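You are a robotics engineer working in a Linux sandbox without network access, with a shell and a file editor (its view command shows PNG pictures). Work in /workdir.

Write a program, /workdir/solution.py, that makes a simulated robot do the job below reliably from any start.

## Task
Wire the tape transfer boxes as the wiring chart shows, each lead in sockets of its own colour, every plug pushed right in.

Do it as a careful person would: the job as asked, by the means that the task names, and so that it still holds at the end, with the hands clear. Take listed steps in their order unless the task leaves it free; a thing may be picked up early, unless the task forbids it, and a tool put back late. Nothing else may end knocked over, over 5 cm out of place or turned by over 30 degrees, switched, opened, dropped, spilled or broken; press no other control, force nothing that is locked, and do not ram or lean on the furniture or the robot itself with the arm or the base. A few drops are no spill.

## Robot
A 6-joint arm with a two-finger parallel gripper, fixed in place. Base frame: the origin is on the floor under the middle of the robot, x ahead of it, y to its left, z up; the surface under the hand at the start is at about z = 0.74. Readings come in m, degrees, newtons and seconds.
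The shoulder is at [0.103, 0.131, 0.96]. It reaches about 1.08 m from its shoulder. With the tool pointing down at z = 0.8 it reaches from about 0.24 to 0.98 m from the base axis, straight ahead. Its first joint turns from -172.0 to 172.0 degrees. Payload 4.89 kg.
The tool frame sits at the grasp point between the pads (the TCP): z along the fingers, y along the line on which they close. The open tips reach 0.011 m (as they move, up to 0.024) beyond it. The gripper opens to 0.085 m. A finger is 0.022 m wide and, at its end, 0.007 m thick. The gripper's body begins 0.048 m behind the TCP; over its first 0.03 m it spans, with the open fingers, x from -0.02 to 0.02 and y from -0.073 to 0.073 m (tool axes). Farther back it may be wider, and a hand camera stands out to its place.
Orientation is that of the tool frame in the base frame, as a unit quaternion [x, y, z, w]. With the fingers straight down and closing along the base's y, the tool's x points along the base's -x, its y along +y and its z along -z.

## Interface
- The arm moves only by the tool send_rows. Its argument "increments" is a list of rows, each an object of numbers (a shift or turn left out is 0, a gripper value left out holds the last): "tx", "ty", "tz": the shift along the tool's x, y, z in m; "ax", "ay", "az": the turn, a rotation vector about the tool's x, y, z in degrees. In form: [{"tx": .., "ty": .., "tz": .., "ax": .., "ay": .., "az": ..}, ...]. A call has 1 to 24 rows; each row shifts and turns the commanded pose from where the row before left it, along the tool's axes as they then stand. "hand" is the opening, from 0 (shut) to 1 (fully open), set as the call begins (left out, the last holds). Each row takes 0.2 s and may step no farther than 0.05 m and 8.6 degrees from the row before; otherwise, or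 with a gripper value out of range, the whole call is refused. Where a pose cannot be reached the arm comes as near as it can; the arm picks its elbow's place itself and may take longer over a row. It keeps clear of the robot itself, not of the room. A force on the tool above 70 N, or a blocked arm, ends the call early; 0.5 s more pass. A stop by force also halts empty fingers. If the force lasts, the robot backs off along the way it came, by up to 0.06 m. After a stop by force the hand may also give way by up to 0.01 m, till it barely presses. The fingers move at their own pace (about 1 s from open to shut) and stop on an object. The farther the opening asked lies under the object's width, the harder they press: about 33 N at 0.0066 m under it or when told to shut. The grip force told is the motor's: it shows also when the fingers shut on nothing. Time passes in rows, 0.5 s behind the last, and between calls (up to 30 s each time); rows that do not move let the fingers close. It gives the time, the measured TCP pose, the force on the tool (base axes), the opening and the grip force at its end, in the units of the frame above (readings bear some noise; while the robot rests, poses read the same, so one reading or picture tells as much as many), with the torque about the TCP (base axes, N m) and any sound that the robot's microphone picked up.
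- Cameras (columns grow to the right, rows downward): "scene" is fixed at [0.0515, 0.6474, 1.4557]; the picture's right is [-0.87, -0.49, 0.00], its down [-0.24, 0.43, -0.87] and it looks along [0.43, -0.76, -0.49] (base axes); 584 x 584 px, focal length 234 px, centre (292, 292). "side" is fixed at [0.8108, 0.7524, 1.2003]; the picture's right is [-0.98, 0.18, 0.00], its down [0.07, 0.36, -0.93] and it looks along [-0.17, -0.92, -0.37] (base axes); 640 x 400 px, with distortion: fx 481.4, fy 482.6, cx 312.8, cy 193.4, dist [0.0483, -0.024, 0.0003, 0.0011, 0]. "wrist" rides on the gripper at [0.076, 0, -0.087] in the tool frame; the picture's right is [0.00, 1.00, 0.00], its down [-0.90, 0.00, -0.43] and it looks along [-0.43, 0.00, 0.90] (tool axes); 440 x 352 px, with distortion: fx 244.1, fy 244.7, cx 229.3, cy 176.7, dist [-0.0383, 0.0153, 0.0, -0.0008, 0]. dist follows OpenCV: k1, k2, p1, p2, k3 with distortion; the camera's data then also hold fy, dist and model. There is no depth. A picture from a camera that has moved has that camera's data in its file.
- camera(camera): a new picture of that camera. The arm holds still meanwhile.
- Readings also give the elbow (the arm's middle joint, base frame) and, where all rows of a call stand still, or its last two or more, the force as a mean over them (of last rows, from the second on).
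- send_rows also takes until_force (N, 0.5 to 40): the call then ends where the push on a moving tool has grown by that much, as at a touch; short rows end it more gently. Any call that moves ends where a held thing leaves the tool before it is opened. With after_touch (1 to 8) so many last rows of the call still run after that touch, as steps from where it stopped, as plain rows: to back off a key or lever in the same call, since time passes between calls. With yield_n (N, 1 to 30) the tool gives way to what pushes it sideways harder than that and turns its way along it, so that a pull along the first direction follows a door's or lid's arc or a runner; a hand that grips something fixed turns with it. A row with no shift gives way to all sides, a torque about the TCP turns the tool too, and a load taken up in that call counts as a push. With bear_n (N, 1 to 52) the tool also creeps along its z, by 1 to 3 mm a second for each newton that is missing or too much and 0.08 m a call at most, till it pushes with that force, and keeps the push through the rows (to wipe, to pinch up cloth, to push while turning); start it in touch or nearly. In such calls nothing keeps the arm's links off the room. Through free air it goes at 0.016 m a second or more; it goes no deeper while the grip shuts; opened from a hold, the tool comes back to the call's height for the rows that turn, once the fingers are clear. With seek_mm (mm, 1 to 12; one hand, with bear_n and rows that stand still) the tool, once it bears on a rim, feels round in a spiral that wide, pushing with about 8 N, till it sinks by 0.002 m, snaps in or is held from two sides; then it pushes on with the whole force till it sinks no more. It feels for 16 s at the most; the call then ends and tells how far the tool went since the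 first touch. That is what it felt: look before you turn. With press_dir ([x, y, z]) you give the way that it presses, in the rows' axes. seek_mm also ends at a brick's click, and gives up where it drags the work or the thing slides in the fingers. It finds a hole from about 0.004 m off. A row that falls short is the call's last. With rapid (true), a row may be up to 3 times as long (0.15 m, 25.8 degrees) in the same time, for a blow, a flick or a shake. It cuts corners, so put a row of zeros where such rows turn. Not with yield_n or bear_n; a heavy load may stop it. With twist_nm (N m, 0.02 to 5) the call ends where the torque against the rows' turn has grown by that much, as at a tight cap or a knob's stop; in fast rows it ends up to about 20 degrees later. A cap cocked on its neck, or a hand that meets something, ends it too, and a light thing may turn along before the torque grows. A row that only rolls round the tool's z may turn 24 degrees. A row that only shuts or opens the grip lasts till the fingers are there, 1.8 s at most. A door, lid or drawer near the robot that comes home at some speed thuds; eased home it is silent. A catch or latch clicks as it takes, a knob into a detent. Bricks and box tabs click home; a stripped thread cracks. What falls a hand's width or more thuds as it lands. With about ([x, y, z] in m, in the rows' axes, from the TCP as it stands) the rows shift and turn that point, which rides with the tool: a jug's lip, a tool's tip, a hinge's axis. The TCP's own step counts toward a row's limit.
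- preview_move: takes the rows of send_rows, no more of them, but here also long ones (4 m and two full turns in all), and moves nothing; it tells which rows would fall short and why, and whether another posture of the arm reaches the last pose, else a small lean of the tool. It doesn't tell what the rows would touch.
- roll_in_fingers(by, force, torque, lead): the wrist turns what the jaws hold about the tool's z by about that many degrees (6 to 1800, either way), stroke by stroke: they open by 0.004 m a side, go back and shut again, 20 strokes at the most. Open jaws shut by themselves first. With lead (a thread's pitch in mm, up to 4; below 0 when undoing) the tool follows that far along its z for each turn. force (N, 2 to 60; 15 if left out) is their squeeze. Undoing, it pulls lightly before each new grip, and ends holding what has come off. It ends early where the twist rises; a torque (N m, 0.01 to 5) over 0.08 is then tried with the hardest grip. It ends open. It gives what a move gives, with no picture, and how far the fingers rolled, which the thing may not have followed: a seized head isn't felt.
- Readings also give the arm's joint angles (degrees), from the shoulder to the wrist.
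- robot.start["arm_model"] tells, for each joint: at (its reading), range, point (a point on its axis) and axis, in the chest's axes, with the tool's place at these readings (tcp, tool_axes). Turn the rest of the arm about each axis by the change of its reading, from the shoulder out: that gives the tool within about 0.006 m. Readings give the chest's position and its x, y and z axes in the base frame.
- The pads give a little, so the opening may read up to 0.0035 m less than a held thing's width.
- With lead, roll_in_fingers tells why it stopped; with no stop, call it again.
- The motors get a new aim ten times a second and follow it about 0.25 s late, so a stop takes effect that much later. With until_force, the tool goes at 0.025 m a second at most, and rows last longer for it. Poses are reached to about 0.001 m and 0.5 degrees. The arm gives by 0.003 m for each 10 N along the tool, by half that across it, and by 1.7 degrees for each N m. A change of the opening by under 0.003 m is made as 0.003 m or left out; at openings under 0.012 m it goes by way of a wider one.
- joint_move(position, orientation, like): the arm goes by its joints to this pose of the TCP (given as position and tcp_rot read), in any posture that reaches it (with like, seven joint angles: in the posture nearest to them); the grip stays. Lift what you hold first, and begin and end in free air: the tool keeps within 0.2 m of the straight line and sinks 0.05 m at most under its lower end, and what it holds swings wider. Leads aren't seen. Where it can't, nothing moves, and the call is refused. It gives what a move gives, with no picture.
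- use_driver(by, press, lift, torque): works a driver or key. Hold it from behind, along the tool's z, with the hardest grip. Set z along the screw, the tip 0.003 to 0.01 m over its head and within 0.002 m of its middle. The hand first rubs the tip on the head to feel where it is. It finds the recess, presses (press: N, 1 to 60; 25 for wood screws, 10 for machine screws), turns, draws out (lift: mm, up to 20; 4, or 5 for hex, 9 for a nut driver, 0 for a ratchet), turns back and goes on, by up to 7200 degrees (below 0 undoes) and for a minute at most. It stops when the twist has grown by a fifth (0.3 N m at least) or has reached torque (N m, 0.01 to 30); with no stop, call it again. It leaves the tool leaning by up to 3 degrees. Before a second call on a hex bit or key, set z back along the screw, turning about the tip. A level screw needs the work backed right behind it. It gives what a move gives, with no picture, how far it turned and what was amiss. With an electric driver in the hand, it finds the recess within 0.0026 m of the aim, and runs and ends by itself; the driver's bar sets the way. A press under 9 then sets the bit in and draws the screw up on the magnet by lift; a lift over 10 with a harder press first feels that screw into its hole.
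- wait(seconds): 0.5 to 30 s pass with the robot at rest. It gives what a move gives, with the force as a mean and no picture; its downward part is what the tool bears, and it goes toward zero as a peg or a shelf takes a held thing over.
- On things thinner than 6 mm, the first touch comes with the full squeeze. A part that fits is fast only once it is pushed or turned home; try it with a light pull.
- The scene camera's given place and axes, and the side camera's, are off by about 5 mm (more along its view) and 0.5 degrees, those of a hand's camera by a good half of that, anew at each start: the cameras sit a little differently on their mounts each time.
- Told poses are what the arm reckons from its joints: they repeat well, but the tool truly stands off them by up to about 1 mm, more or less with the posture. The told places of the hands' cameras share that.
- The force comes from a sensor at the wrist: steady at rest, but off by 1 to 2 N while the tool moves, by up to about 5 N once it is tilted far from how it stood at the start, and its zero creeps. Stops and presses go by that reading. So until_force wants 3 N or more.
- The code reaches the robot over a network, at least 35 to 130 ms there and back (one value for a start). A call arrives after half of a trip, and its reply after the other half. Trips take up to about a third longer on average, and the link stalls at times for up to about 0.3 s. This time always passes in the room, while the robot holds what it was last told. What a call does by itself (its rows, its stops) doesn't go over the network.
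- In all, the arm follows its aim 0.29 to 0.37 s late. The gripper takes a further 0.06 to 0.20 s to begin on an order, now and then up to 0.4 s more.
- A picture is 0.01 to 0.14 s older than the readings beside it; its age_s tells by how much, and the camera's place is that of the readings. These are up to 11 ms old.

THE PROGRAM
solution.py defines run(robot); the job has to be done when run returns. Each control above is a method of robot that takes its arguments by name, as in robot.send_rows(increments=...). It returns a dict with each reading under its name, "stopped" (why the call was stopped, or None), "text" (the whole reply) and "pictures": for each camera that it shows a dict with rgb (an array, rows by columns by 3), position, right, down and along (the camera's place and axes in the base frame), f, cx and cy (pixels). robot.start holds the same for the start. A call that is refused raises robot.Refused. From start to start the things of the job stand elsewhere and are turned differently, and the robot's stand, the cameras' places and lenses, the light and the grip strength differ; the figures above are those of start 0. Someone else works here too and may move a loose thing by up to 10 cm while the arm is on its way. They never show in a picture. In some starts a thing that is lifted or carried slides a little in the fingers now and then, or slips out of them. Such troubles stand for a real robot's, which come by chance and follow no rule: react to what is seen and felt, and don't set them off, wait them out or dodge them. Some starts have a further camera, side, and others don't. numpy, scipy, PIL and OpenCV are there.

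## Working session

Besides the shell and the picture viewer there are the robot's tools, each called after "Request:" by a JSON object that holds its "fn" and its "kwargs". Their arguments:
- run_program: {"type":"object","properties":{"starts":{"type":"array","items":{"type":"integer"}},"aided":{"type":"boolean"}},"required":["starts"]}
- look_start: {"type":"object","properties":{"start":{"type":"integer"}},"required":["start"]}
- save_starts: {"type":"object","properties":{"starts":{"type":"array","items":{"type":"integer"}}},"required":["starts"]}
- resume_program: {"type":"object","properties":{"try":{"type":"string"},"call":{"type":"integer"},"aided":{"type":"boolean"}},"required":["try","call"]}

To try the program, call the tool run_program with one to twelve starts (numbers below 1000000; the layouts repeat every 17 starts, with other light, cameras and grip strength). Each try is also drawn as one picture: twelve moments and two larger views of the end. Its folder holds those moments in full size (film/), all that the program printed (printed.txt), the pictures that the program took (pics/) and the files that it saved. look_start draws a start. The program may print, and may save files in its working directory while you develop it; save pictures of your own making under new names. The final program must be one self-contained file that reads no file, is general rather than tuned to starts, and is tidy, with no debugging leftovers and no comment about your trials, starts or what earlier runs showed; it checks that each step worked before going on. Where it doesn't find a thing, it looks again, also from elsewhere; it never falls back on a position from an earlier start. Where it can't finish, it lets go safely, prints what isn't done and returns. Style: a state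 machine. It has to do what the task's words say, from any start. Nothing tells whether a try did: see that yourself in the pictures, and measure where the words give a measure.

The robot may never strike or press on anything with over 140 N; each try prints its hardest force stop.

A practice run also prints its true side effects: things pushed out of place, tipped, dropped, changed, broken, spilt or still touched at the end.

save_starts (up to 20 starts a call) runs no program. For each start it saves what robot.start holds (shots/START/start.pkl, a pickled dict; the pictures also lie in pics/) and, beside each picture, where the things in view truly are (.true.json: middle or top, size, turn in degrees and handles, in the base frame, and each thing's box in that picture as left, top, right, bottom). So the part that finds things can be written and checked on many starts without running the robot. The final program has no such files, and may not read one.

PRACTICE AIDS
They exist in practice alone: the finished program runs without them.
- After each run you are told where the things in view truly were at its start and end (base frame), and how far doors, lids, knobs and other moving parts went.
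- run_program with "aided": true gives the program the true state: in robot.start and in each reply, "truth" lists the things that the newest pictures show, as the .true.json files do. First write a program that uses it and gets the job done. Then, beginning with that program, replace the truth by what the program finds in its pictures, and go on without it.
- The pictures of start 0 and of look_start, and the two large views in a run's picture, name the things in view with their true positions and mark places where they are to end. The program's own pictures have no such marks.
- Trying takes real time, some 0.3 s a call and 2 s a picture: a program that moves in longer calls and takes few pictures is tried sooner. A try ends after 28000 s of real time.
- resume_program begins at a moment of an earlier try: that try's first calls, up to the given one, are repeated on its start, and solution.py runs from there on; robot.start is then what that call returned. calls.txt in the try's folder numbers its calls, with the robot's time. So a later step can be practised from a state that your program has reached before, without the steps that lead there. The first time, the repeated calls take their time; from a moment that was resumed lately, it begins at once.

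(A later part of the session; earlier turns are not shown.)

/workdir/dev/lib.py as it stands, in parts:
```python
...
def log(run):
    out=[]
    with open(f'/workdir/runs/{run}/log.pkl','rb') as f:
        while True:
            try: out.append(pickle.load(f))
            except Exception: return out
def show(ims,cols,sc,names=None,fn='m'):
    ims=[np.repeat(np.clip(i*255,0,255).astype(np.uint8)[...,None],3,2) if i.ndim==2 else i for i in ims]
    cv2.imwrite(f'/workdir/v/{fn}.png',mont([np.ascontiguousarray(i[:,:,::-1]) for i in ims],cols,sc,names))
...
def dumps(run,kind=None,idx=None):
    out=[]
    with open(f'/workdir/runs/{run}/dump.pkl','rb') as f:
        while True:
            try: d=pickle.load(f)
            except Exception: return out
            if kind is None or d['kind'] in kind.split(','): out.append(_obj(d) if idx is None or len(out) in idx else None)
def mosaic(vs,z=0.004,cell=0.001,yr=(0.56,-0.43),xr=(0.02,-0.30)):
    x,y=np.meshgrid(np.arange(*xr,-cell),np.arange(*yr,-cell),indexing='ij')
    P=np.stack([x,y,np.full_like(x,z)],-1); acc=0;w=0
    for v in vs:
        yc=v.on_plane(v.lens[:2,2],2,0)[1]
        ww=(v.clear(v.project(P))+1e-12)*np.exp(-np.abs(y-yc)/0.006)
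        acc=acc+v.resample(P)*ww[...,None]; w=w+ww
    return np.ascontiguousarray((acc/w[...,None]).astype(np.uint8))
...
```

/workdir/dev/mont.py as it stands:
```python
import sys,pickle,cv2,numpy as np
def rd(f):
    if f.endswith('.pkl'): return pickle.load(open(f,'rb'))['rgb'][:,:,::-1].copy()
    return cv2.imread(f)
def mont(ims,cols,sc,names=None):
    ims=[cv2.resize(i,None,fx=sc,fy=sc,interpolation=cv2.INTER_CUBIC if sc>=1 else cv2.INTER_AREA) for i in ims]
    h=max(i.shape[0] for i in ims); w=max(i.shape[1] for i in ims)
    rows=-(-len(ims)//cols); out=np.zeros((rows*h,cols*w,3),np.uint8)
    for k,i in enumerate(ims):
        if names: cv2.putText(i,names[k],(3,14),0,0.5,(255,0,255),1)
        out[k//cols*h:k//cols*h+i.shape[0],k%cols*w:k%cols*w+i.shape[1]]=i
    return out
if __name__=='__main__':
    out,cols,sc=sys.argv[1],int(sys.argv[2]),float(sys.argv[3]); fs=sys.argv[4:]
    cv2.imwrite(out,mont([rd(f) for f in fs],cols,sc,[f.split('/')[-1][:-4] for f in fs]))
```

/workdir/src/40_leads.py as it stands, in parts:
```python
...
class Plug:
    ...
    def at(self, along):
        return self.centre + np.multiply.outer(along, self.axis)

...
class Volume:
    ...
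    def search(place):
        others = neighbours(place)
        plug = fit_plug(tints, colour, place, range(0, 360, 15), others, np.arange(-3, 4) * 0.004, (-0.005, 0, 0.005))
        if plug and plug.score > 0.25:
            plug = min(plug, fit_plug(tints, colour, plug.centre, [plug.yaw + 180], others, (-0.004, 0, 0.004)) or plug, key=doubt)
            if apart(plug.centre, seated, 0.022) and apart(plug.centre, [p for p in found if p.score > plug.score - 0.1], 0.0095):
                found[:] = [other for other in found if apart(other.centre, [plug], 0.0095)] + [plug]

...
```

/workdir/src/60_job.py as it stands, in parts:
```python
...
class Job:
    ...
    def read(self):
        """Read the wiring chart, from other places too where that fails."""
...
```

Request:
{"fn": "run_program", "kwargs": {"starts": [34,37,18,22,29,25]}}

```text
start 34: the program crashed; ended at 1858 s after 1095 calls; force stops 1, the hardest at 70 N; side effects: none; picture: runs/014_start34/film.png
truly, at the start (base frame, m): yellow lead middle [0.767, 0.162, 0.742]; yellow plug middle [0.895, 0.16, 0.746], turned -102.0 degrees; yellow plug middle [0.885, 0.113, 0.746], turned -102.0 degrees; white lead middle [0.597, 0.066, 0.743]; white plug middle [0.692, -0.023, 0.746], turned -141.0 degrees; white plug middle [0.641, -0.053, 0.746], turned -150.0 degrees; red lead middle [0.72, 0.042, 0.742]; red plug middle [0.833, -0.017, 0.746], turned -128.0 degrees; red plug middle [0.804, -0.054, 0.746], turned -128.0 degrees; yellow lead middle [0.645, -0.03, 0.742]; yellow plug middle [0.739, -0.117, 0.746], turned -142.0 degrees; yellow plug middle [0.701, -0.145, 0.746], turned -143.0 degrees; white lead middle [0.494, -0.166, 0.742]; white plug middle [0.589,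 -0.252, 0.746], turned -143.0 degrees; white plug middle [0.55, -0.281, 0.746], turned -143.0 degrees; red lead middle [0.588, -0.086, 0.742]
truly, at the end (base frame, m): yellow lead middle [0.844, 0.085, 0.76]; yellow plug middle [0.988, 0.064, 0.78], turned -135.0 degrees; yellow plug middle [0.867, -0.058, 0.78], turned -135.0 degrees; white lead middle [0.792, 0.021, 0.762]; white plug middle [0.957, 0.032, 0.78], turned -135.0 degrees; white plug middle [0.792, -0.133, 0.78], turned -135.0 degrees; red lead middle [0.773, 0.001, 0.76]; red plug middle [0.926, 0.001, 0.78], turned -135.0 degrees; red plug middle [0.761, -0.164, 0.78], turned -135.0 degrees; yellow lead middle [0.669, -0.106, 0.762]; yellow plug middle [0.836, -0.089, 0.78], turned -135.0 degrees; yellow plug middle [0.656, -0.269, 0.78], turned -135.0 degrees; white lead middle [0.589, -0.168, 0.76]; white plug middle [0.73, -0.195, 0.78], turned -135.0 degrees; white plug middle [0.624, -0.3, 0.78], turned -135.0 degrees; red lead middle [0.575, -0.184, 0.759]
Traceback (most recent call last):
  File "solution.py", line 1417, in run
    try: _run(_Rec(robot))
         ~~~~^^^^^^^^^^^^^
  File "solution.py", line 1383, in run
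    Job(robot).run()
    ~~~~~~~~~~~~~~^^
  File "solution.py", line 1070, in run
    state = state()
  File "solution.py", line 1347, in press
    arm.push(0.022, 52 - 7 * pushes_left)
    ~~~~~~~~^^^^^^^^^^^^^^^^^^^^^^^^^^^^^
  File "solution.py", line 252, in push
    if self.move(self.aim + distance * AHEAD, step=0.002, until_force=force, yield_n=1.5):
       ~~~~~~~~~^^^^^^^^^^^^^^^^^^^^^^^^^^^^^^^^^^^^^^^^^^^^^^^^^^^^^^^^^^^^^^^^^^^^^^^^^
  File "solution.py", line 248, in move
    return self.send(rows + [{}] * rest, **options)
           ~~~~~~~~~^^^^^^^^^^^^^^^^^^^^^^^^^^^^^^^
  File "solution.py", line 231, in send
    self.reply = self.robot.send_rows(increments=rows[first:first + 24], **options)
                 ~~~~~~~~~~~~~~~~~~~~^^^^^^^^^^^^^^^^^^^^^^^^^^^^^^^^^^^^^^^^^^^^^^
  File "solution.py", line 1394, in call
    out=fn(**kw); s.n+=1; _pk.dump((name,kw,{k:v for k,v in out.items() if k not in('pictures','truth')}),s.f); s.f.flush(); return out
Refused: 45 is not a number from 0.5 to 40

start 37: the program crashed; ended at 1865 s after 1044 calls; force stops 0; side effects: none; picture: runs/014_start37/film.png
truly, at the start (base frame, m): yellow lead middle [0.786, 0.23, 0.744]; yellow plug middle [0.911, 0.208, 0.746], turned -113.0 degrees; yellow plug middle [0.9, 0.177, 0.746], turned -102.0 degrees; white lead middle [0.685, 0.071, 0.744]; white plug middle [0.801, 0.02, 0.746], turned -124.0 degrees; white plug middle [0.775, -0.019, 0.746], turned -126.0 degrees; red lead middle [0.834, 0.144, 0.743]; red plug middle [0.946, 0.071, 0.746], turned -128.0 degrees; red plug middle [0.907, 0.048, 0.746], turned -130.0 degrees; yellow lead middle [0.639, 0.079, 0.745]; yellow plug middle [0.683, -0.034, 0.746], turned -167.0 degrees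; yellow plug middle [0.642, -0.054, 0.746], turned -169.0 degrees; white lead middle [0.492, -0.213, 0.742]; white plug middle [0.613, -0.253, 0.746], turned -119.0 degrees; white plug middle [0.59, -0.295, 0.746], turned -119.0 degrees; red lead middle [0.619, -0.067, 0.742]
truly, at the end (base frame, m): yellow lead middle [0.863, 0.078, 0.765]; yellow plug middle [1.024, 0.099, 0.78], turned -134.0 degrees; yellow plug middle [0.902, -0.023, 0.78], turned -135.0 degrees; white lead middle [0.822, 0.025, 0.768]; white plug middle [0.993, 0.068, 0.78], turned -135.0 degrees; white plug middle [0.827, -0.098, 0.78], turned -135.0 degrees; red lead middle [0.82, 0.026, 0.772]; red plug middle [0.961, 0.037, 0.78], turned -134.0 degrees; red plug middle [0.796, -0.129, 0.78], turned 44.0 degrees; yellow lead middle [0.711, -0.068, 0.763]; yellow plug middle [0.871, -0.054, 0.78], turned -135.0 degrees; yellow plug middle [0.691, -0.234, 0.78], turned -134.0 degrees; white lead middle [0.614, -0.15, 0.762]; white plug middle [0.765, -0.16, 0.78], turned -135.0 degrees; white plug middle [0.66, -0.265, 0.78], turned -135.0 degrees; red lead middle [0.594, -0.165, 0.761]
Traceback (most recent call last):
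  File "solution.py", line 1417, in run
    try: _run(_Rec(robot))
         ~~~~^^^^^^^^^^^^^
  File "solution.py", line 1383, in run
    Job(robot).run()
    ~~~~~~~~~~~~~~^^
  File "solution.py", line 1070, in run
    state = state()
  File "solution.py", line 1347, in press
    arm.push(0.022, 52 - 7 * pushes_left)
    ~~~~~~~~^^^^^^^^^^^^^^^^^^^^^^^^^^^^^
  File "solution.py", line 252, in push
    if self.move(self.aim + distance * AHEAD, step=0.002, until_force=force, yield_n=1.5):
       ~~~~~~~~~^^^^^^^^^^^^^^^^^^^^^^^^^^^^^^^^^^^^^^^^^^^^^^^^^^^^^^^^^^^^^^^^^^^^^^^^^
  File "solution.py", line 248, in move
    return self.send(rows + [{}] * rest, **options)
           ~~~~~~~~~^^^^^^^^^^^^^^^^^^^^^^^^^^^^^^^
  File "solution.py", line 231, in send
    self.reply = self.robot.send_rows(increments=rows[first:first + 24], **options)
                 ~~~~~~~~~~~~~~~~~~~~^^^^^^^^^^^^^^^^^^^^^^^^^^^^^^^^^^^^^^^^^^^^^^
  File "solution.py", line 1394, in call
    out=fn(**kw); s.n+=1; _pk.dump((name,kw,{k:v for k,v in out.items() if k not in('pictures','truth')}),s.f); s.f.flush(); return out
Refused: 45 is not a number from 0.5 to 40

start 18: the program ran to its end; ended at 1575 s after 856 calls; force stops 0; side effects: none; picture: runs/014_start18/film.png
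truly, at the start (base frame, m): yellow lead middle [0.949, 0.242, 0.739]; yellow plug middle [1.017, 0.134, 0.746], turned -160.0 degrees; yellow plug middle [0.972, 0.117, 0.746], turned -160.0 degrees; white lead middle [0.754, 0.063, 0.742]; white plug middle [0.844, -0.026, 0.746], turned -146.0 degrees; white plug middle [0.804, -0.054, 0.746], turned -146.0 degrees; red lead middle [0.857, 0.077, 0.742]; red plug middle [0.978, 0.036, 0.746], turned -120.0 degrees; red plug middle [0.954, -0.006, 0.746], turned -120.0 degrees; yellow lead middle [0.635, 0.024, 0.742]; yellow plug middle [0.726, -0.066, 0.746], turned -145.0 degrees; yellow plug middle [0.686, -0.093, 0.746], turned -146.0 degrees; white lead middle [0.532, -0.18, 0.743]; white plug middle [0.633, -0.258, 0.746], turned -138.0 degrees; white plug middle [0.596, -0.289, 0.746], turned -139.0 degrees; red lead middle [0.595, -0.17, 0.743]
truly, at the end (base frame, m): yellow lead middle [0.914, 0.085, 0.76]; yellow plug middle [1.059, 0.064, 0.78], turned -135.0 degrees; yellow plug middle [0.938, -0.058, 0.78], turned -135.0 degrees; white lead middle [0.863, 0.02, 0.761]; white plug middle [1.028, 0.032, 0.78], turned -134.0 degrees; white plug middle [0.863, -0.133, 0.78], turned -135.0 degrees; red lead middle [0.843, 0.002, 0.76]; red plug middle [0.997, 0.001, 0.78], turned -135.0 degrees; red plug middle [0.832, -0.164, 0.78], turned -135.0 degrees; yellow lead middle [0.741, -0.104, 0.762]; yellow plug middle [0.906, -0.089, 0.78], turned -134.0 degrees; yellow plug middle [0.726, -0.269, 0.78], turned -135.0 degrees; white lead middle [0.654, -0.178, 0.76]; white plug middle [0.8, -0.195, 0.78], turned -134.0 degrees; white plug middle [0.695, -0.3, 0.78], turned -135.0 degrees; red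 lead middle [0.651, -0.212, 0.773]
Done: all leads are plugged in as the chart shows.

start 22: the program ran to its end; ended at 1216 s after 663 calls; force stops 0; side effects: none; picture: runs/014_start22/film.png
truly, at the start (base frame, m): yellow lead middle [0.913, 0.046, 0.745]; yellow plug middle [1.041, 0.072, 0.746], turned -85.0 degrees; yellow plug middle [1.036, 0.026, 0.746], turned -93.0 degrees; white lead middle [0.777, 0.013, 0.742]; white plug middle [0.891, -0.043, 0.746], turned -129.0 degrees; white plug middle [0.862, -0.083, 0.746], turned -129.0 degrees; red lead middle [0.897, 0.088, 0.743]; red plug middle [0.985, -0.005, 0.747], turned -145.0 degrees; red plug middle [0.943, -0.03, 0.746], turned -144.0 degrees; yellow lead middle [0.754, 0.0, 0.745]; yellow plug middle [0.829, -0.112, 0.746], turned -151.0 degrees; yellow plug middle [0.786, -0.112, 0.746], turned -149.0 degrees; white lead middle [0.599, -0.206, 0.742]; white plug middle [0.67, -0.315, 0.746], turned -153.0 degrees; white plug middle [0.628, -0.325, 0.746], turned -156.0 degrees; red lead middle [0.716, -0.102, 0.742]
truly, at the end (base frame, m): yellow lead middle [0.951, 0.051, 0.76]; yellow plug middle [1.095, 0.028, 0.78], turned -135.0 degrees; yellow plug middle [0.973, -0.094, 0.78], turned -133.0 degrees; white lead middle [0.903, -0.008, 0.761]; white plug middle [1.063, -0.003, 0.78], turned -135.0 degrees; white plug middle [0.898, -0.168, 0.78], turned -135.0 degrees; red lead middle [0.873, -0.039, 0.758]; red plug middle [1.032, -0.034, 0.78], turned -135.0 degrees; red plug middle [0.867, -0.199, 0.78], turned -135.0 degrees; yellow lead middle [0.776, -0.141, 0.761]; yellow plug middle [0.942, -0.124, 0.78], turned -135.0 degrees; yellow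 plug middle [0.762, -0.305, 0.78], turned -135.0 degrees; white lead middle [0.69, -0.209, 0.76]; white plug middle [0.836, -0.231, 0.78], turned -135.0 degrees; white plug middle [0.73, -0.336, 0.78], turned -135.0 degrees; red lead middle [0.673, -0.225, 0.76]
Done: all leads are plugged in as the chart shows.

start 29: the program crashed; ended at 1026 s after 565 calls; force stops 0; side effects: none; picture: runs/014_start29/film.png
truly, at the start (base frame, m): yellow lead middle [0.632, 0.459, 0.742]; yellow plug middle [0.76, 0.466, 0.746], turned -97.0 degrees; yellow plug middle [0.754, 0.418, 0.746], turned -97.0 degrees; white lead middle [0.594, 0.261, 0.742]; white plug middle [0.715, 0.247, 0.746], turned -105.0 degrees; white plug middle [0.709, 0.198, 0.746], turned -110.0 degrees; red lead middle [0.618, 0.345, 0.742]; red plug middle [0.743, 0.374, 0.746], turned -87.0 degrees; red plug middle [0.744, 0.325, 0.746], turned -89.0 degrees; yellow lead middle [0.566, 0.105, 0.743]; yellow plug middle [0.695, 0.127, 0.746], turned -87.0 degrees; yellow plug middle [0.687, 0.086, 0.747], turned -85.0 degrees; white lead middle [0.601, -0.06, 0.742]; white plug middle [0.728, -0.057, 0.746], turned -99.0 degrees; white plug middle [0.721, -0.104, 0.746], turned -100.0 degrees; red lead middle [0.639, 0.04, 0.744]
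truly, at the end (base frame, m): yellow lead middle [0.705, 0.312, 0.764]; yellow plug middle [0.804, 0.444, 0.78], turned -90.0 degrees; yellow plug middle [0.804, 0.272, 0.78], turned -90.0 degrees; white lead middle [0.669, 0.174, 0.75]; white plug middle [0.761, 0.268, 0.746], turned -61.0 degrees; white plug middle [0.804, 0.166, 0.78], turned -90.0 degrees; red lead middle [0.698, 0.253, 0.762]; red plug middle [0.804, 0.356, 0.78], turned -90.0 degrees; red plug middle [0.804, 0.122, 0.78], turned -90.0 degrees; yellow lead middle [0.641, 0.155, 0.752]; yellow plug middle [0.804, 0.228, 0.78], turned -90.0 degrees; yellow plug middle [0.687, 0.054, 0.747], turned -68.0 degrees; white lead middle [0.684, 0.005, 0.761]; white plug middle [0.804, 0.078, 0.78], turned -90.0 degrees; white plug middle [0.804, -0.071, 0.78], turned -90.0 degrees; red lead middle [0.689, -0.017, 0.759]
Traceback (most recent call last):
  File "solution.py", line 1417, in run
    try: _run(_Rec(robot))
         ~~~~^^^^^^^^^^^^^
  File "solution.py", line 1383, in run
    Job(robot).run()
    ~~~~~~~~~~~~~~^^
  File "solution.py", line 1070, in run
    state = state()
  File "solution.py", line 1347, in press
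    arm.push(0.022, 52 - 7 * pushes_left)
    ~~~~~~~~^^^^^^^^^^^^^^^^^^^^^^^^^^^^^
  File "solution.py", line 252, in push
    if self.move(self.aim + distance * AHEAD, step=0.002, until_force=force, yield_n=1.5):
       ~~~~~~~~~^^^^^^^^^^^^^^^^^^^^^^^^^^^^^^^^^^^^^^^^^^^^^^^^^^^^^^^^^^^^^^^^^^^^^^^^^
  File "solution.py", line 248, in move
    return self.send(rows + [{}] * rest, **options)
           ~~~~~~~~~^^^^^^^^^^^^^^^^^^^^^^^^^^^^^^^
  File "solution.py", line 231, in send
    self.reply = self.robot.send_rows(increments=rows[first:first + 24], **options)
                 ~~~~~~~~~~~~~~~~~~~~^^^^^^^^^^^^^^^^^^^^^^^^^^^^^^^^^^^^^^^^^^^^^^
  File "solution.py", line 1394, in call
    out=fn(**kw); s.n+=1; _pk.dump((name,kw,{k:v for k,v in out.items() if k not in('pictures','truth')}),s.f); s.f.flush(); return out
Refused: 45 is not a number from 0.5 to 40

start 25: the program crashed; ended at 1359 s after 772 calls; force stops 0; side effects: none; picture: runs/014_start25/film.png
truly, at the start (base frame, m): yellow lead middle [0.902, 0.13, 0.742]; yellow plug middle [1.026, 0.098, 0.746], turned -115.0 degrees; yellow plug middle [1.006, 0.055, 0.746], turned -115.0 degrees; white lead middle [0.716, 0.068, 0.744]; white plug middle [0.817, -0.019, 0.746], turned -136.0 degrees; white plug middle [0.774, -0.036, 0.746], turned -132.0 degrees; red lead middle [0.761, 0.128, 0.742]; red plug middle [0.883, 0.091, 0.746], turned -118.0 degrees; red plug middle [0.861, 0.049, 0.746], turned -118.0 degrees; yellow lead middle [0.67, 0.038, 0.743]; yellow plug middle [0.722, -0.078, 0.746], turned -165.0 degrees; yellow plug middle [0.663, -0.092, 0.746], turned -174.0 degrees; white lead middle [0.544, -0.143, 0.742]; white plug middle [0.637, -0.23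, 0.746], turned -144.0 degrees; white plug middle [0.598, -0.258, 0.746], turned -144.0 degrees; red lead middle [0.667, -0.103, 0.744]
truly, at the end (base frame, m): yellow lead middle [0.916, 0.087, 0.76]; yellow plug middle [1.059, 0.063, 0.78], turned -135.0 degrees; yellow plug middle [0.938, -0.058, 0.78], turned -135.0 degrees; white lead middle [0.867, 0.024, 0.758]; white plug middle [1.028, 0.032, 0.78], turned -134.0 degrees; white plug middle [0.863, -0.133, 0.78], turned -135.0 degrees; red lead middle [0.853, -0.003, 0.759]; red plug middle [0.997, 0.001, 0.78], turned -135.0 degrees; red plug middle [0.832, -0.164, 0.78], turned -136.0 degrees; yellow lead middle [0.743, -0.133, 0.759]; yellow plug middle [0.906, -0.089, 0.78], turned 45.0 degrees; yellow plug middle [0.726, -0.27, 0.78], turned -135.0 degrees; white lead middle [0.665, -0.162, 0.759]; white plug middle [0.8, -0.195, 0.78], turned -135.0 degrees; white plug middle [0.695, -0.301, 0.78], turned -135.0 degrees; red lead middle [0.653, -0.187, 0.762]
Traceback (most recent call last):
  File "solution.py", line 1417, in run
    try: _run(_Rec(robot))
         ~~~~^^^^^^^^^^^^^
  File "solution.py", line 1383, in run
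    Job(robot).run()
    ~~~~~~~~~~~~~~^^
  File "solution.py", line 1070, in run
    state = state()
  File "solution.py", line 1347, in press
    arm.push(0.022, 52 - 7 * pushes_left)
    ~~~~~~~~^^^^^^^^^^^^^^^^^^^^^^^^^^^^^
  File "solution.py", line 252, in push
    if self.move(self.aim + distance * AHEAD, step=0.002, until_force=force, yield_n=1.5):
       ~~~~~~~~~^^^^^^^^^^^^^^^^^^^^^^^^^^^^^^^^^^^^^^^^^^^^^^^^^^^^^^^^^^^^^^^^^^^^^^^^^
  File "solution.py", line 248, in move
    return self.send(rows + [{}] * rest, **options)
           ~~~~~~~~~^^^^^^^^^^^^^^^^^^^^^^^^^^^^^^^
  File "solution.py", line 231, in send
    self.reply = self.robot.send_rows(increments=rows[first:first + 24], **options)
                 ~~~~~~~~~~~~~~~~~~~~^^^^^^^^^^^^^^^^^^^^^^^^^^^^^^^^^^^^^^^^^^^^^^
  File "solution.py", line 1394, in call
    out=fn(**kw); s.n+=1; _pk.dump((name,kw,{k:v for k,v in out.items() if k not in('pictures','truth')}),s.f); s.f.flush(); return out
Refused: 45 is not a number from 0.5 to 40
```

```bash
cd /workdir; for s in 34 37 18; do echo == $s; python dev/lg.py 014_start$s | cut -c1-150; done
```

```text
== 34
['cal [ 662.87 -276.45  741.8 ] [ 1.82 -3.38 -3.73  1.63  1.61 -4.94] [1 2 2 3 1 2 3 2 2 2 2 2 3 2 2 1]'] 1
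0:n16 DOUBT 0.69 y 470 0 0 q s0.97 sq c0.0 a0 y33 t-1.2 g12.3 e5.37 p15.4 F18
1:n49 0.96 w -176 13 0 q s0.85 sq c0.0 a0 y29 t-1.2 g12.3 e6.74 p17.8 F14
2:n76 DOUBT 0.84 y -297 12 0 q s0.97 sq c0.1 a0 y-30 t0.6 g12.3 e5.21 p15.6 F21
3:n118 0.21 y -279 14 0 q s0.97 sq c0.1 a0 y-56 t-1.3 g12.3 e4.43 seek9.65 p16.5 F20
4:n146 1.14 y 413 3 1 q s0.98 sq WAY c0.0 a0 y6 t-1.3 g12.3 SPOT -60 352 y20
5:n170 DOUBT 0.14 y 413 3 0 q s0.94 sq c0.0 a0 y-5 t-1.2 g12.3 e5.49 p15.2 F21
6:n212 1.12 r 350 2 0 q s0.97 sq c0.0 a0 y19 t-1.3 g12.3 e5.86 p15.5 F18
7:n239 1.37 r 32 11 1 q s0.88 sq WAY c0.0 a0 y-9 t-1.4 g12.3 SPOT -120 -115 y-22
8:n263 0.37 r 32 11 0 q s0.98 sq c0.0 a0 y-13 t-1.3 g12.3 e6.54 p16.2 F19
9:n291 0.09 r 75 8 0 q s0.97 sq c0.0 a0 y27 t-1.2 g12.3 e6.19 p15. F21
10:n318 1.31 w -35 7 1 q s0.97 sq WAY c0.0 a0 y-8 t-1.3 g12.3 SPOT -105 137 y-3
11:n342 0.35 w -35 7 0 q s0.87 sq c0.0 a0 y-9 t-1.1 g12.3 e5.99 p16.8 F16
12:n370 0.28 w -134 10 0 q s0.85 sq c0.1 a-5 y-49 t-1.2 g12.3 e5.89 p15.0 F21
13:n398 1.49 w -198 15 0 c CORD c1.7 a-184 y35 t-0.8 g2.9 SPOT -40 -188 y-25 hop SNAG
14:n418 DOUBT 1.58 w 201 1 0 q s0.86 sq c0.0 a0 y-7 t-1.0 g12.3 e6.14 p17.0 F16
15:n461 DOUBT 0.78 w 149 5 0 q s0.83 sq c0.1 a0 y-76 t-1.3 g12.3 e3.8 seek9.59 p12.2 F26 PRESS5 homeT snapT
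16:n515 DOUBT 0.87 y 132 9 0 q s0.98 sq c0.0 a0 y6 t-1.1 g12.3 e5.99 p15.5 F23
17:n557 DOUBT 1.13 y 163 4 1 q s0.98 sq WAY c0.0 a0 y-19 t-1.3 g12.3 SPOT -105 275 y-25
18:n595 DOUBT 0.13 y 163 4 0 q s0.97 sq c0.0 a0 y33 t-1.3 g12.1 e5.66 p14.9 F23
19:n637 DOUBT 0.22 r 267 6 0 q s0.98 sq c0.0 a0 y-39 t-1.3 g12.3 e5.04 p15.2 F24
20:n679 DOUBT 2.01 w -201 15 0 c CORD c2.2 a-292 y48 t-0.8 g2.4 SPOT -62 -186 y-17
21:n713 DOUBT 3.5 w -197 15 0 c CORD c1.9 a-166 y51 t-1.0 g2.9 SPOT -35 -186 y-27 SNAG
22:n747 1.78 w -199 15 0 c CORD c1.6 a-172 y44 t-0.8 g2.9 SPOT -45 -193 y-13 hop SNAG
23:n767 1.95 w -199 15 0 c CORD c2.1 a-292 y73 t-1.0 g2.4 SPOT -66 -189 y-11
24:n787 DOUBT 3.06 w -191 15 0 c CORD c1.8 a-202 y66 t-1.1 g2.4 SPOT -47 -173 y-17 hop SNAG
25:n821 DOUBT 4.34 w -200 15 0 c CORD c2.5 a-178 y59 t-0.9 g2.9 SPOT -46 -191 y-15 hop SNAG
26:n855 3.28 w -200 15 0 c CORD c2.8 a-292 y69 t-0.7 g2 SPOT -63 -188 y-11
27:n875 DOUBT 4.24 w -197 15 0 c CORD c2.1 a-166 y66 t-0.8 g2.4 SPOT -60 -171 y-24 hop SNAG
28:n909 DOUBT 3.02 w -200 15 0 c CORD c2.2 a-292 y74 NOTOUCH g2 SPOT -71 -187 y-11
29:n943 DOUBT 4.72 w -195 15 0 c CORD c2.5 a-166 y77 t-1.0 g2.4 SPOT -60 -169 y-26 hop SNAG
30:n977 DOUBT 3.43 w 283 15 0 a s0.41
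31:n1005 DOUBT 3.1 w -166 15 0 c CORD c1.8 a-196 y78 t-0.9 g2.9 SPOT -49 -177 y0 hop SNAG
32:n1039 2.23 w -205 15 0 c CORD c1.6 a-166 y64 t-1.1 g2.4 SPOT -45 -196 y-22 hop SNAG
33:n1059 0.33 w -210 15 0 q s0.92 sq c0.2 a0 y-23 t-0.2 g12.3 e5.87 p12.7 F3 real 2470
== 37
['cal [ 698.42 -242.55  740.23] [ 3.08 -8.23 -2.02  0.58 -2.54 -1.78] [1 2 2 3 1 2 3 2 2 2 2 2 3 2 2 1]'] 1
0:n14 DOUBT 0.46 w 211 5 0 q s0.90 sq c0.0 a0 y8 t0.6 g12 e5.55 p13.7 F23
1:n47 0.68 w -180 13 0 q s0.87 sq c0.0 a0 y25 t0.4 g12.5 e5.82 p15.7 F23
2:n74 0.84 r 396 2 0 q s0.98 sq c0.0 a0 y7 t0.6 g12 e4.31 p13.6 F24
3:n101 0.82 w 270 1 0 q s0.91 sq c0.0 a0 y-3 t0.6 g12 e5.53 p12.7 F24 PRESS1 homeT snapT
4:n140 0.55 y 152 4 0 q s0.98 sq c0.1 a0 y-87 t0.5 g12 e3.91 p13.6 F29
5:n168 0.59 y 437 3 0 q s0.97 sq c0.0 a0 y34 t0.5 g12.5 e5.42 p14.1 F24
6:n196 0.27 y 471 0 0 q s0.96 sq c0.1 a0 y67 t0.4 g12.5 carriedT roll10 e5.77 p12.4 F25
7:n224 0.72 r 338 6 0 q s0.97 sq c0.0 a0 y-16 t3.7 g12.5 SPOT -60 338 y4
8:n248 0.74 r 341 6 0 q s0.98 sq c0.0 a0 y-27 t0.5 g12 e5.08 p14.2 F27
9:n276 0.47 y 132 9 0 q s0.98 sq c0.1 a0 y-106 t0.5 g12 e5.51 p13.0 F26
10:n304 1.47 w -70 7 1 q s0.98 sq WAY c0.0 a0 y-19 t0.7 g12.5 SPOT -165 112 y32 hop
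11:n329 0.43 w -69 7 0 q s0.88 sq c0.0 a0 y16 t0.6 g12.5 e4.96 p15.4 F23
12:n357 0.45 w -109 10 0 q s0.89 sq c0.1 a0 y-35 t2.4 g12 SPOT -60 -46 y-15
13:n381 0.04 w -46 10 0 q s0.91 sq c0.0 a0 y-28 t0.5 g12 e5.83 p15.6 F21
14:n408 1.11 y -280 12 0 q s0.97 sq c0.0 a0 y-17 t0.5 g12.5 e5.13 p14.1 F27
15:n436 0.41 y -333 14 0 q s0.97 sq c0.0 a0 y-43 t0.7 g12.5 e5.27 p13.0 F4
16:n463 1.12 r 39 11 0 c CORD c1.1 a-34 y17 t0.6 g2.3 SPOT -144 19 y13
17:n483 0.35 r 12 11 0 q s0.98 sq c0.1 a0 y8 t0.5 g12.5 e5.79 p14.4 F24
18:n511 0.67 r 98 8 0 a s0.96 CORD c1.1 a-34 y60 t0.9 g2.3 SPOT -193 57 y46
19:n535 0.08 r 81 8 0 q s0.98 sq c0.0 a0 y32 t0.7 g12.5 e5.69 p13.4 F25
20:n563 1.37 w -205 15 0 c CORD c1.6 a-172 y-10 t0.7 g3.1 SPOT -36 -190 y-42 SNAG
21:n583 1.61 w -204 15 0 c CORD c1.6 a-196 y12 t0.9 g2.3 SPOT -38 -188 y-40 SNAG
22:n603 1.88 w -199 15 0 c CORD c1.7 a-214 y54 t0.7 g2.9 SPOT -40 -186 y-36 SNAG
23:n623 1.4 w -189 15 0 c CORD c1.6 a-184 y4 t0.9 g2.9 SPOT -55 -184 y-11 SNAG
24:n643 DOUBT 3.14 w -176 15 0 c CORD c1.9 a-220 y-72 t1.2 g2.1 SPOT -56 -176 y0 SNAG
25:n677 1.55 w -166 15 0 c CORD c1.7 a-220 y-85 t3.9 g0
26:n694 1.72 w -166 15 0 c CORD c1.7 a-190 y-6 t0.5 g2.9 SPOT -71 -164 y0 SNAG
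27:n714 1.93 w -165 15 0 c CORD c1.7 a-160 y-4 t0.9 g3.1 SPOT -61 -164 y-2 SNAG
28:n734 2.35 w -164 15 0 c CORD c2.0 a-160 y-1 t0.9 g3.1 SPOT -61 -162 y-4 SNAG
29:n754 2.66 w -160 15 0 c CORD c2.1 a-214 y-63 t4.4 g0
30:n771 2.28 w -160 15 0 c CORD c1.3 a-34 y1 t4.1 g0
31:n788 1.62 w -150 15 0 c CORD c1.8 a-220 y-82 t3.6 g0
32:n805 2.03 w -151 15 0 c CORD c2.1 a-256 y2 t1.0 g2.9 SPOT -61 -151 y1
33:n825 1.99 w -147 15 0 c CORD c1.7 a-220 y81 t0.6 g2.1 SPOT -61 -148 y1
34:n845 2.27 w -146 15 0 c CORD c1.8 a-226 y69 t0.6 g2.1 SPOT -50 -144 y-5
35:n865 3.07 w -145 15 0 c CORD c2.7 a-214 y-61 t0.6 g2.9 SPOT -173 -119 y-20 SNAG
36:n886 1.51 w -138 15 0 c CORD c1.6 a-184 y-31 t0.7 g2.3 SPOT -97 -149 y31 SNAG
37:n906 DOUBT PRESS0 homeT snapF PRESS1 homeT snapF PRESS2 homeT snapF PRESS3 homeT snapF PRESS4 homeT snapF PRESS5 homeT snapF PRESS6 homeT snapF PRE
== 18
['cal [ 734.38 -276.08  740.97] [ 3.16 -3.96  3.4  -1.51 -0.33  2.39] [2 2 2 3 1 2 3 2 2 2 2 2 3 2 2 1]'] 1
0:n14 DOUBT 0.28 w 209 5 0 q s0.91 sq c0.0 a0 y-10 t-0.3 g12.5 e6.4 p14.2 F23
1:n47 0.46 r 346 6 0 q s0.97 sq c0.0 a0 y15 t-0.4 g12.5 e4.89 p14.9 F24
2:n75 -0.08 r 385 2 0 q s0.96 sq c0.0 a0 y45 t-0.4 g12.2 e4.61 p14.9 F23
3:n102 0.78 w 278 1 0 q s0.90 sq c0.0 a0 y17 t-0.3 g12.2 carriedT roll10 e2.96 seek15.7 p15.7 F19
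4:n131 0.33 y 449 3 0 q s0.96 sq c0.0 a0 y-25 t-0.3 g12.2 e4.37 p13.8 F26
5:n159 -0.09 y 481 0 0 q s0.92 sq c0.0 a0 y39 t-0.4 g12.2 carriedT roll20 e1.17 seek11.8 p14.5 F20
6:n187 0.84 y 145 4 0 q s0.98 sq c0.0 a0 y-11 t-0.4 g12.5 e6.42 p13.9 F21
7:n215 1.23 r 61 8 0 q s0.97 sq c0.0 a0 y32 t-0.5 g12.5 e6.14 p14.5 F23
8:n242 1.08 w -58 7 0 q s0.92 sq c0.0 a0 y-18 t-0.4 g12.5 e4.91 p15.1 F23
9:n270 DOUBT 0.81 y 92 9 0 a s0.93 ASKEW c0.9 a-17 y-89 t-1.3 g12.2 SPOT -135 139 y-45
10:n304 DOUBT 0.25 w -96 10 0 q s0.91 sq c0.0 a0 y-47 t-0.3 g12.5 e5.24 p14.7 F23
11:n345 DOUBT 0.3 y 135 9 0 q s0.97 sq c0.1 a0 y-51 t-0.4 g12.2 e5.72 p13.6 F27
12:n383 DOUBT 1.97 w -194 15 1 q s0.98 sq WAY c0.0 a0 y-32 t-0.2 g12.5 SPOT -75 -249 y-21
13:n417 DOUBT 0.96 w -193 15 0 q s0.92 sq c0.0 a0 y8 t-0.2 g12.5 e5.38 p13.4 F0
14:n455 DOUBT 0.32 w -135 13 0 q s0.89 sq c0.0 a0 y26 t-0.4 g12.2 e5.72 p15.4 F21
15:n492 DOUBT 0.38 y -250 12 0 q s0.98 sq c0.0 a0 y-11 t-0.4 g12.5 e6. p14.0 F25
16:n530 DOUBT 0.26 y -334 14 0 q s0.97 sq c0.0 a0 y-33 t-0.4 g12.5 e5.38 p12.5 F1
17:n568 1.41 r 46 11 0 c CORD c1.6 a-184 y-5 t-0.2 g2.7 SPOT -50 61 y-25 SNAG
18:n588 DOUBT 3.14 r 48 11 0 c CORD c1.6 a-202 y37 t-0.1 g2.3 SPOT -41 58 y-27 SNAG
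19:n618 DOUBT 3.41 r 47 11 0 c CORD c1.7 a-220 y75 t-0.3 g1.9 SPOT -50 60 y-24
20:n648 1.41 r 58 11 0 c CORD c1.6 a-184 y16 t0.1 g2.3 SPOT -184 44 y5 SNAG
21:n668 DOUBT 3.24 r 63 11 0 c CORD c1.7 a-220 y-83 t-0.2 g1.9 SPOT -56 62 y3
22:n702 1.57 r 89 11 0 c CORD c1.7 a-196 y29 t-0.2 g2.3 SPOT -57 83 y16 SNAG
23:n722 1.83 r 90 11 0 c CORD c1.8 a-220 y-59 t3.7 g0
24:n739 2.61 r 91 11 0 c CORD c2.6 a-220 y-68 t3.4 g0
25:n756 2.7 r 91 11 0 c CORD c2.5 a-256 y15 t-0.1 g2.7 SPOT -66 82 y17
26:n776 1.83 r 121 11 0 c CORD c2.0 a-58 y20 t0.1 g1.9 SPOT -100 126 y2
27:n796 1.57 r 187 11 0 c CORD c1.4 a-118 y85 t-0.1 g2.7 SPOT -165 142 y66
28:n816 0.96 r 170 11 0 a s0.97 sq c0.3 a0 y92 t-0.1 g12.5 e4.85 p15.6 F26
29:n845 finish 1572 855 done () real 2134
```

```bash
cd /workdir; for s in 22 29 25; do echo == $s; python dev/lg.py 014_start$s | cut -c1-150; done
```

```text
== 22
['cal [ 768.15 -312.07  741.06] [ 0.16  0.51 -1.1   1.98 -1.68 -2.07] [1 2 2 2 1 2 3 2 2 1 2 2 3 2 2 1]'] 1
0:n14 DOUBT 0.56 y 459 0 0 q s0.94 sq c0.0 a0 y50 t-1.3 g12.3 carriedT roll35 e5.48 p15.1 F23
1:n47 1.25 w -72 7 1 q s0.98 sq WAY c0.0 a0 y-29 t-1.2 g12.3 SPOT -60 48 y-35
2:n71 0.44 w -72 7 0 q s0.89 sq c0.0 a0 y-18 t-1.2 g12.3 e5.07 p16.3 F21
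3:n99 0.41 w -104 10 0 q s0.91 sq c0.0 a0 y-49 t-1.0 g12.3 e5.35 p15.2 F22
4:n126 0.86 r 30 11 0 q s0.98 sq c0.0 a0 y-28 t-1.3 g12.3 e5.04 p15.1 F26
5:n154 0.02 r 46 8 0 q s0.96 sq c0.0 a0 y-9 t-1.0 g12.3 e5.27 p15.5 F21
6:n181 1.12 y -300 12 1 q s0.90 sq WAY c0.0 a0 y-25 t-1.2 g12.3 SPOT -120 -101 y-12
7:n205 0.48 y -300 12 0 q s0.98 sq c0.0 a0 y-10 t-1.0 g12.3 e5.54 p15.4 F22
8:n233 0.58 w -206 15 0 q s0.90 sq c0.0 a0 y-15 t-1.2 g12.3 e6.19 p16.2 F27
9:n261 0.93 w -83 13 0 a s0.75 ASKEW c0.9 a-17 y55 t-1.4 g12 SPOT -135 -105 y45
10:n285 0.38 w -104 13 0 q s0.82 sq c0.1 a0 y52 t-1.2 g12.3 e4.77 p14.7 F26
11:n313 0.74 y -365 14 0 a s0.94 ASKEW c0.6 a-11 y-38 t0.8 g12 SPOT -60 -349 y-36
12:n337 0.3 y -351 14 0 q s0.96 sq c0.0 a0 y-41 t-1.1 g12.3 e4.81 p13.3 F5
13:n364 1.54 y 154 9 0 q s0.96 sq c0.0 a0 y-14 t-1.1 g12.3 e4.98 p15.6 F26
14:n392 1.11 y 179 4 1 q s0.91 sq WAY c0.0 a0 y5 t-1.2 g12.3 SPOT -150 235 y16
15:n416 0.26 y 179 4 0 q s0.98 sq c0.0 a0 y43 t-1.2 g12 e5.63 p14.9 F22
16:n444 0.6 w 231 5 0 q s0.92 sq c0.0 a0 y11 t-1.2 g12.3 e4.96 p15.5 F22
17:n471 1.08 w 296 1 1 q s0.96 sq WAY c0.0 a0 y22 t-1.5 g12.3 SPOT -135 427 y26
18:n495 1.31 r 323 6 0 a s0.96 ASKEW c0.7 a-17 y-16 t-1.3 g12 SPOT -60 340 y-8
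19:n519 1.12 r 339 6 0 q s0.98 sq c0.0 a0 y-9 t-1.2 g12.3 e6.04 p15.7 F21
20:n547 0.42 w 296 1 0 q s0.90 sq c0.0 a0 y34 t-1.4 g12.3 carriedT roll20 e5.63 p16.0 F20
21:n575 1.04 r 360 2 0 q s0.96 sq c0.0 a0 y-2 t-1.1 g12.3 carriedT roll10 e3.46 seek9.76 p13.5 F21 PRESS2 homeT snapT
22:n614 0.23 y 302 3 0 a s0.96 sq c0.1 a0 y-54 t-1.1 g12.3 e5.26 p8.55 F2 PRESS3 homeT snapT
23:n652 finish 1213 662 done () real 1697
== 29
['cal [814.68 -26.41 741.79] [-2.18 -1.94  2.57 -3.5   1.55  0.37] [2 2 2 3 2 2 3 2 2 2 2 3 3 2 2 1]'] 1
0:n14 DOUBT 0.31 y 445 3 0 q s0.96 sq c0.0 a0 y-8 t-1.0 g12.4 e5.31 p15.0 F24
1:n48 -0.02 y 487 0 0 q s0.95 sq c0.0 a0 y33 t-0.9 g12.4 e4.86 p14.6 F25
2:n75 0.62 w 226 5 0 q s0.88 sq c0.0 a0 y-19 t-1.0 g12.4 e5.3 p15.8 F21
3:n102 0.79 r 61 8 0 q s0.97 sq c0.0 a0 y-12 t-0.9 g12.1 e5.36 p15.1 F24
4:n129 0.98 r 400 2 0 q s0.98 sq c0.0 a0 y2 t-1.0 g12.4 e5.69 p15.2 F20
5:n156 0.81 r 341 6 1 q s0.97 sq WAY c0.1 a0 y1 t-0.9 g12.4 SPOT -135 138 y5
6:n180 0.34 r 341 6 0 q s0.97 sq c0.0 a0 y4 t-1.1 g12.4 e5.47 p15.7 F20
7:n208 DOUBT 1.35 w -30 7 1 q s0.97 sq WAY c0.0 a0 y7 t-1.1 g12.4 SPOT -105 40 y-9 hop
8:n247 DOUBT 0.35 w -30 7 0 q s0.90 sq c0.0 a0 y-10 t-0.9 g12.4 e5.17 p16.2 F20
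9:n289 DOUBT 0.3 w -75 10 0 q s0.89 sq c0.0 a0 y-40 t-0.9 g12.4 e5.72 p16.6 F18
10:n330 DOUBT 1.23 y 148 4 0 q s0.97 sq c0.0 a0 y9 t-1.1 g12.4 e5.32 p15.4 F22
11:n372 1.77 r -1 11 1 q s0.97 ASKEW WAY c0.6 a6 y-43 t-0.7 g12.4 SPOT -105 130 y-16 hop
12:n397 DOUBT 1.01 r 10 11 0 q s0.94 sq c0.0 a0 y-34 t-1.0 g12.4 e5.12 p15.3 F27
13:n438 DOUBT 2.05 w -164 15 2 q s0.97 sq WAY c0.0 a0 y18 t-0.9 g12.4 SPOT -60 -239 y25
14:n476 DOUBT 1.47 w -164 15 1 q s0.97 sq WAY c0.0 a0 y18 t-1.2 g12.4 SPOT -60 -341 y9
15:n514 DOUBT 0.47 w -164 15 0 q s0.89 sq c0.0 a0 y-9 t-1.1 g12.4 e5.48 p12.1 F4 real 1456
== 25
['cal [ 734.22 -277.35  741.24] [ 4.27  1.57 -0.68 -1.18  2.07  2.08] [2 2 2 3 2 2 3 2 2 2 2 2 3 2 2 1]'] 1
0:n14 DOUBT 0.8 y 471 0 0 q s0.95 sq c0.0 a0 y19 t-0.6 g12.5 carriedT roll20 e4.74 p14.2 F23
1:n47 0.72 r 365 2 0 q s0.98 sq c0.0 a0 y17 t-0.5 g12.5 e5.06 p14.7 F25
2:n75 0.58 w 199 5 0 q s0.86 sq c0.0 a0 y3 t-0.6 g12.5 e4.58 p14.2 F28
3:n102 0.75 r 288 6 0 q s0.98 sq c0.0 a0 y-25 t-0.6 g11.9 e6.25 p14.6 F25
4:n130 0.16 y 422 3 0 q s0.96 sq c0.0 a0 y8 t-0.5 g11.9 e5.3 p14.4 F24
5:n158 1.02 w 238 1 0 q s0.87 sq c0.0 a0 y-17 t-0.6 g11.9 carriedT roll10 e6.02 p16.2 F18
6:n186 0.72 y 70 9 0 q s0.97 sq c0.1 a-5 y-74 t-0.6 g12.5 e5.8 p13.0 F28
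7:n214 1.34 y 119 4 0 a s0.98 ASKEW c0.7 a-11 y97 NOTOUCH g11.9 SPOT -225 199 y-80
8:n239 DOUBT 1.36 w -35 7 1 q s0.95 sq WAY c0.0 a0 y-16 t-0.7 g11.9 SPOT -120 133 y-7
9:n285 DOUBT 0.38 w -35 7 0 q s0.88 sq c0.0 a0 y-10 t-0.6 g12.5 e5.97 p15.7 F21
10:n331 DOUBT 0.34 w -80 10 0 q s0.84 sq c0.0 a0 y-49 t-0.7 g12.5 e6.1 p14.1 F25
11:n384 DOUBT 1.05 r 56 11 0 q s0.98 sq c0.5 a0 y-5 t-0.3 g12.5 e5.68 p15.2 F24
12:n430 0.69 y 138 4 0 a s0.95 ASKEW c0.4 a0 y33 t-0.6 g11.9 SPOT -180 155 y-80
13:n454 0.45 y 142 4 0 q s0.96 sq c0.1 a0 y-112 t-0.7 g12.5 e4.45 p12.6 F28
14:n482 0.9 r 135 8 0 c CORD c1.1 a-34 y21 t-0.2 g2.9 SPOT -156 152 y17 hop
15:n503 0.28 r 189 8 0 q s0.97 sq c0.1 a0 y64 t-0.6 g12.5 e4.68 p14.1 F26
16:n531 1.83 y -246 12 1 q s0.83 sq WAY c0.0 a0 y26 t-0.6 g12.5 SPOT -150 -111 y35
17:n555 0.83 y -247 12 0 q s0.97 sq c0.0 a0 y-4 t-0.3 g12.5 e4.69 p15.0 F25
18:n583 0.41 y -306 14 0 q s0.97 sq c0.0 a0 y-38 t-0.5 g12.5 e4.7 p12.6 F1
19:n610 1.53 w -73 15 0 c CORD c1.3 a-52 y45 t-0.2 g2.9 SPOT -183 -84 y26
20:n631 1.52 w -42 15 0 c CORD c1.2 a-64 y77 t-0.7 g2.3 SPOT -153 -105 y92 hop
21:n651 0.62 w -105 15 0 q s0.79 sq c0.1 a0 y57 t-0.7 g11.9 carriedF roll0 SPOT -150 -121 y45 SNAG
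22:n678 DOUBT 3.1 w -146 15 0 c CORD c1.6 a-178 y75 t-0.5 g2.9 SPOT -117 -161 y33
23:n716 DOUBT 2.1 w -117 15 0 q s0.81 sq c0.1 a0 y65 t-0.4 g12.5 e4.65 p9.88 F0 real 2302
```

```bash
cd /workdir/dev; cat > gv.py <<'E'
from lib import *
import re
# gv.py run:round ... : zoomed mosaics round the plug handled in that round, with grasp point and traced cord
ims=[];names=[]
for a in sys.argv[1:]:
    run,i=a.split(':'); i=int(i); run=run if '_' in run else sorted(glob.glob(f'/workdir/runs/*_start{run}'))[-1].split('/')[-1]
    d=dumps(run,'survey',[i])[i]; txt=open(f'/workdir/runs/{run}/log.txt').read().split('\nsurvey ')[i+1]
    g=re.search(r'\ngrasp .*\[([^\]]*)\]',txt); mv=re.search(r'\nmoves \(\(\S+ \w (\S+)',txt)
    yc=float(g[1].split()[1])/1000 if g else float(mv[1])/1000 if mv else 0
    yc=np.clip(yc,-0.25,0.38); c=0.0007
    im=mosaic(d['views'][:5],0.012,c,(yc+0.15,yc-0.15),(0.01,-0.29))
    P=lambda p: np.rint(np.stack([(yc+0.15-p[...,1])/c,(0.01-p[...,0])/c],-1)).astype(np.int32)
    for l in d['job']['leads']:
        if l.loose:
            for q in P(l.cord[::2]): cv2.circle(im,tuple(q.tolist()),1,(255,0,255),-1)
            for q in l.loose: cv2.arrowedLine(im,*map(tuple,P(q.at(np.array([-0.013,0.028]))).tolist()),(0,0,255),1)
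    if g: cv2.circle(im,tuple(P(np.array(g[1].split(),float)/1000).tolist()),9,(0,150,0),2)
    ims.append(im); names.append(a)
show(ims,4,1,names)
E
python gv.py 34:13 34:20 34:22 34:32 37:20 37:25 37:30 37:36 18:17 18:20 18:25 18:27; cd ..; python dev/lg.py 014_start34 13 13 v | cut -c1-220;  python dev/lg.py 014_start37 20 20 v | cut -c1-220
```

```text
--- 13
survey 729.4 398
leads y c12 #0 #3 | w c31 #7 #10 | r c25 #8 #11 | y c23 #12 #14 | y c6 m30 134/0.97 167/0.96 | w c26 m51 #13 -198/0.82 | w c21 m60 201/0.93 147/0.93 | r c15 m61 #2 252/0.96
moves ((1.49 w -198 15 0 c) (1.59 w 201 1 0 q) (2.3 r 252 6 2 q) (2.66 y 134 9 1 q) (2.86 y 167 4 2 q) (3.36 w 147 5 1 q))
grasp False True 0.012 1.705 15 [-187.13 -185.45 6. ] -183.5 34.84
touch True -0.7624 [ 0.03 -0.79 -2.26]
grip 2.9 40.1 [ 0.14 0.42 -0.3 ]
spot [ -39.63 -187.59 6. ] -25 True
shifted stopped in row 8: the force on the tool changed by as much as was asked; the commanded pose now lies on the row's line, as far along as the tool got 2.9
--- 20
survey 1074 563
leads y c16 #0 #3 | w c40 #1 #5 | r c25 #2 #6 | y c21 #4 #9 | w c26 #7 #10 | r c25 #8 #11 | y c21 #12 #14 | w c25 m57 #13 -205/0.89
moves ((1.37 w -205 15 0 c))
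grasp False True 0.02 1.561 15 [-168.54 -128.12 6. ] -171.5 -9.675
touch True 0.7013 [ 0.14 -0.21 -0.8 ]
grip 3.1 43.6 [1.34 1.63 0.6 ]
spot [ -36.46 -189.83 6. ] -42 False
shifted stopped in row 6: the force on the tool changed by as much as was asked; the commanded pose now lies on the row's line, as far along as the tool got 3.1
```

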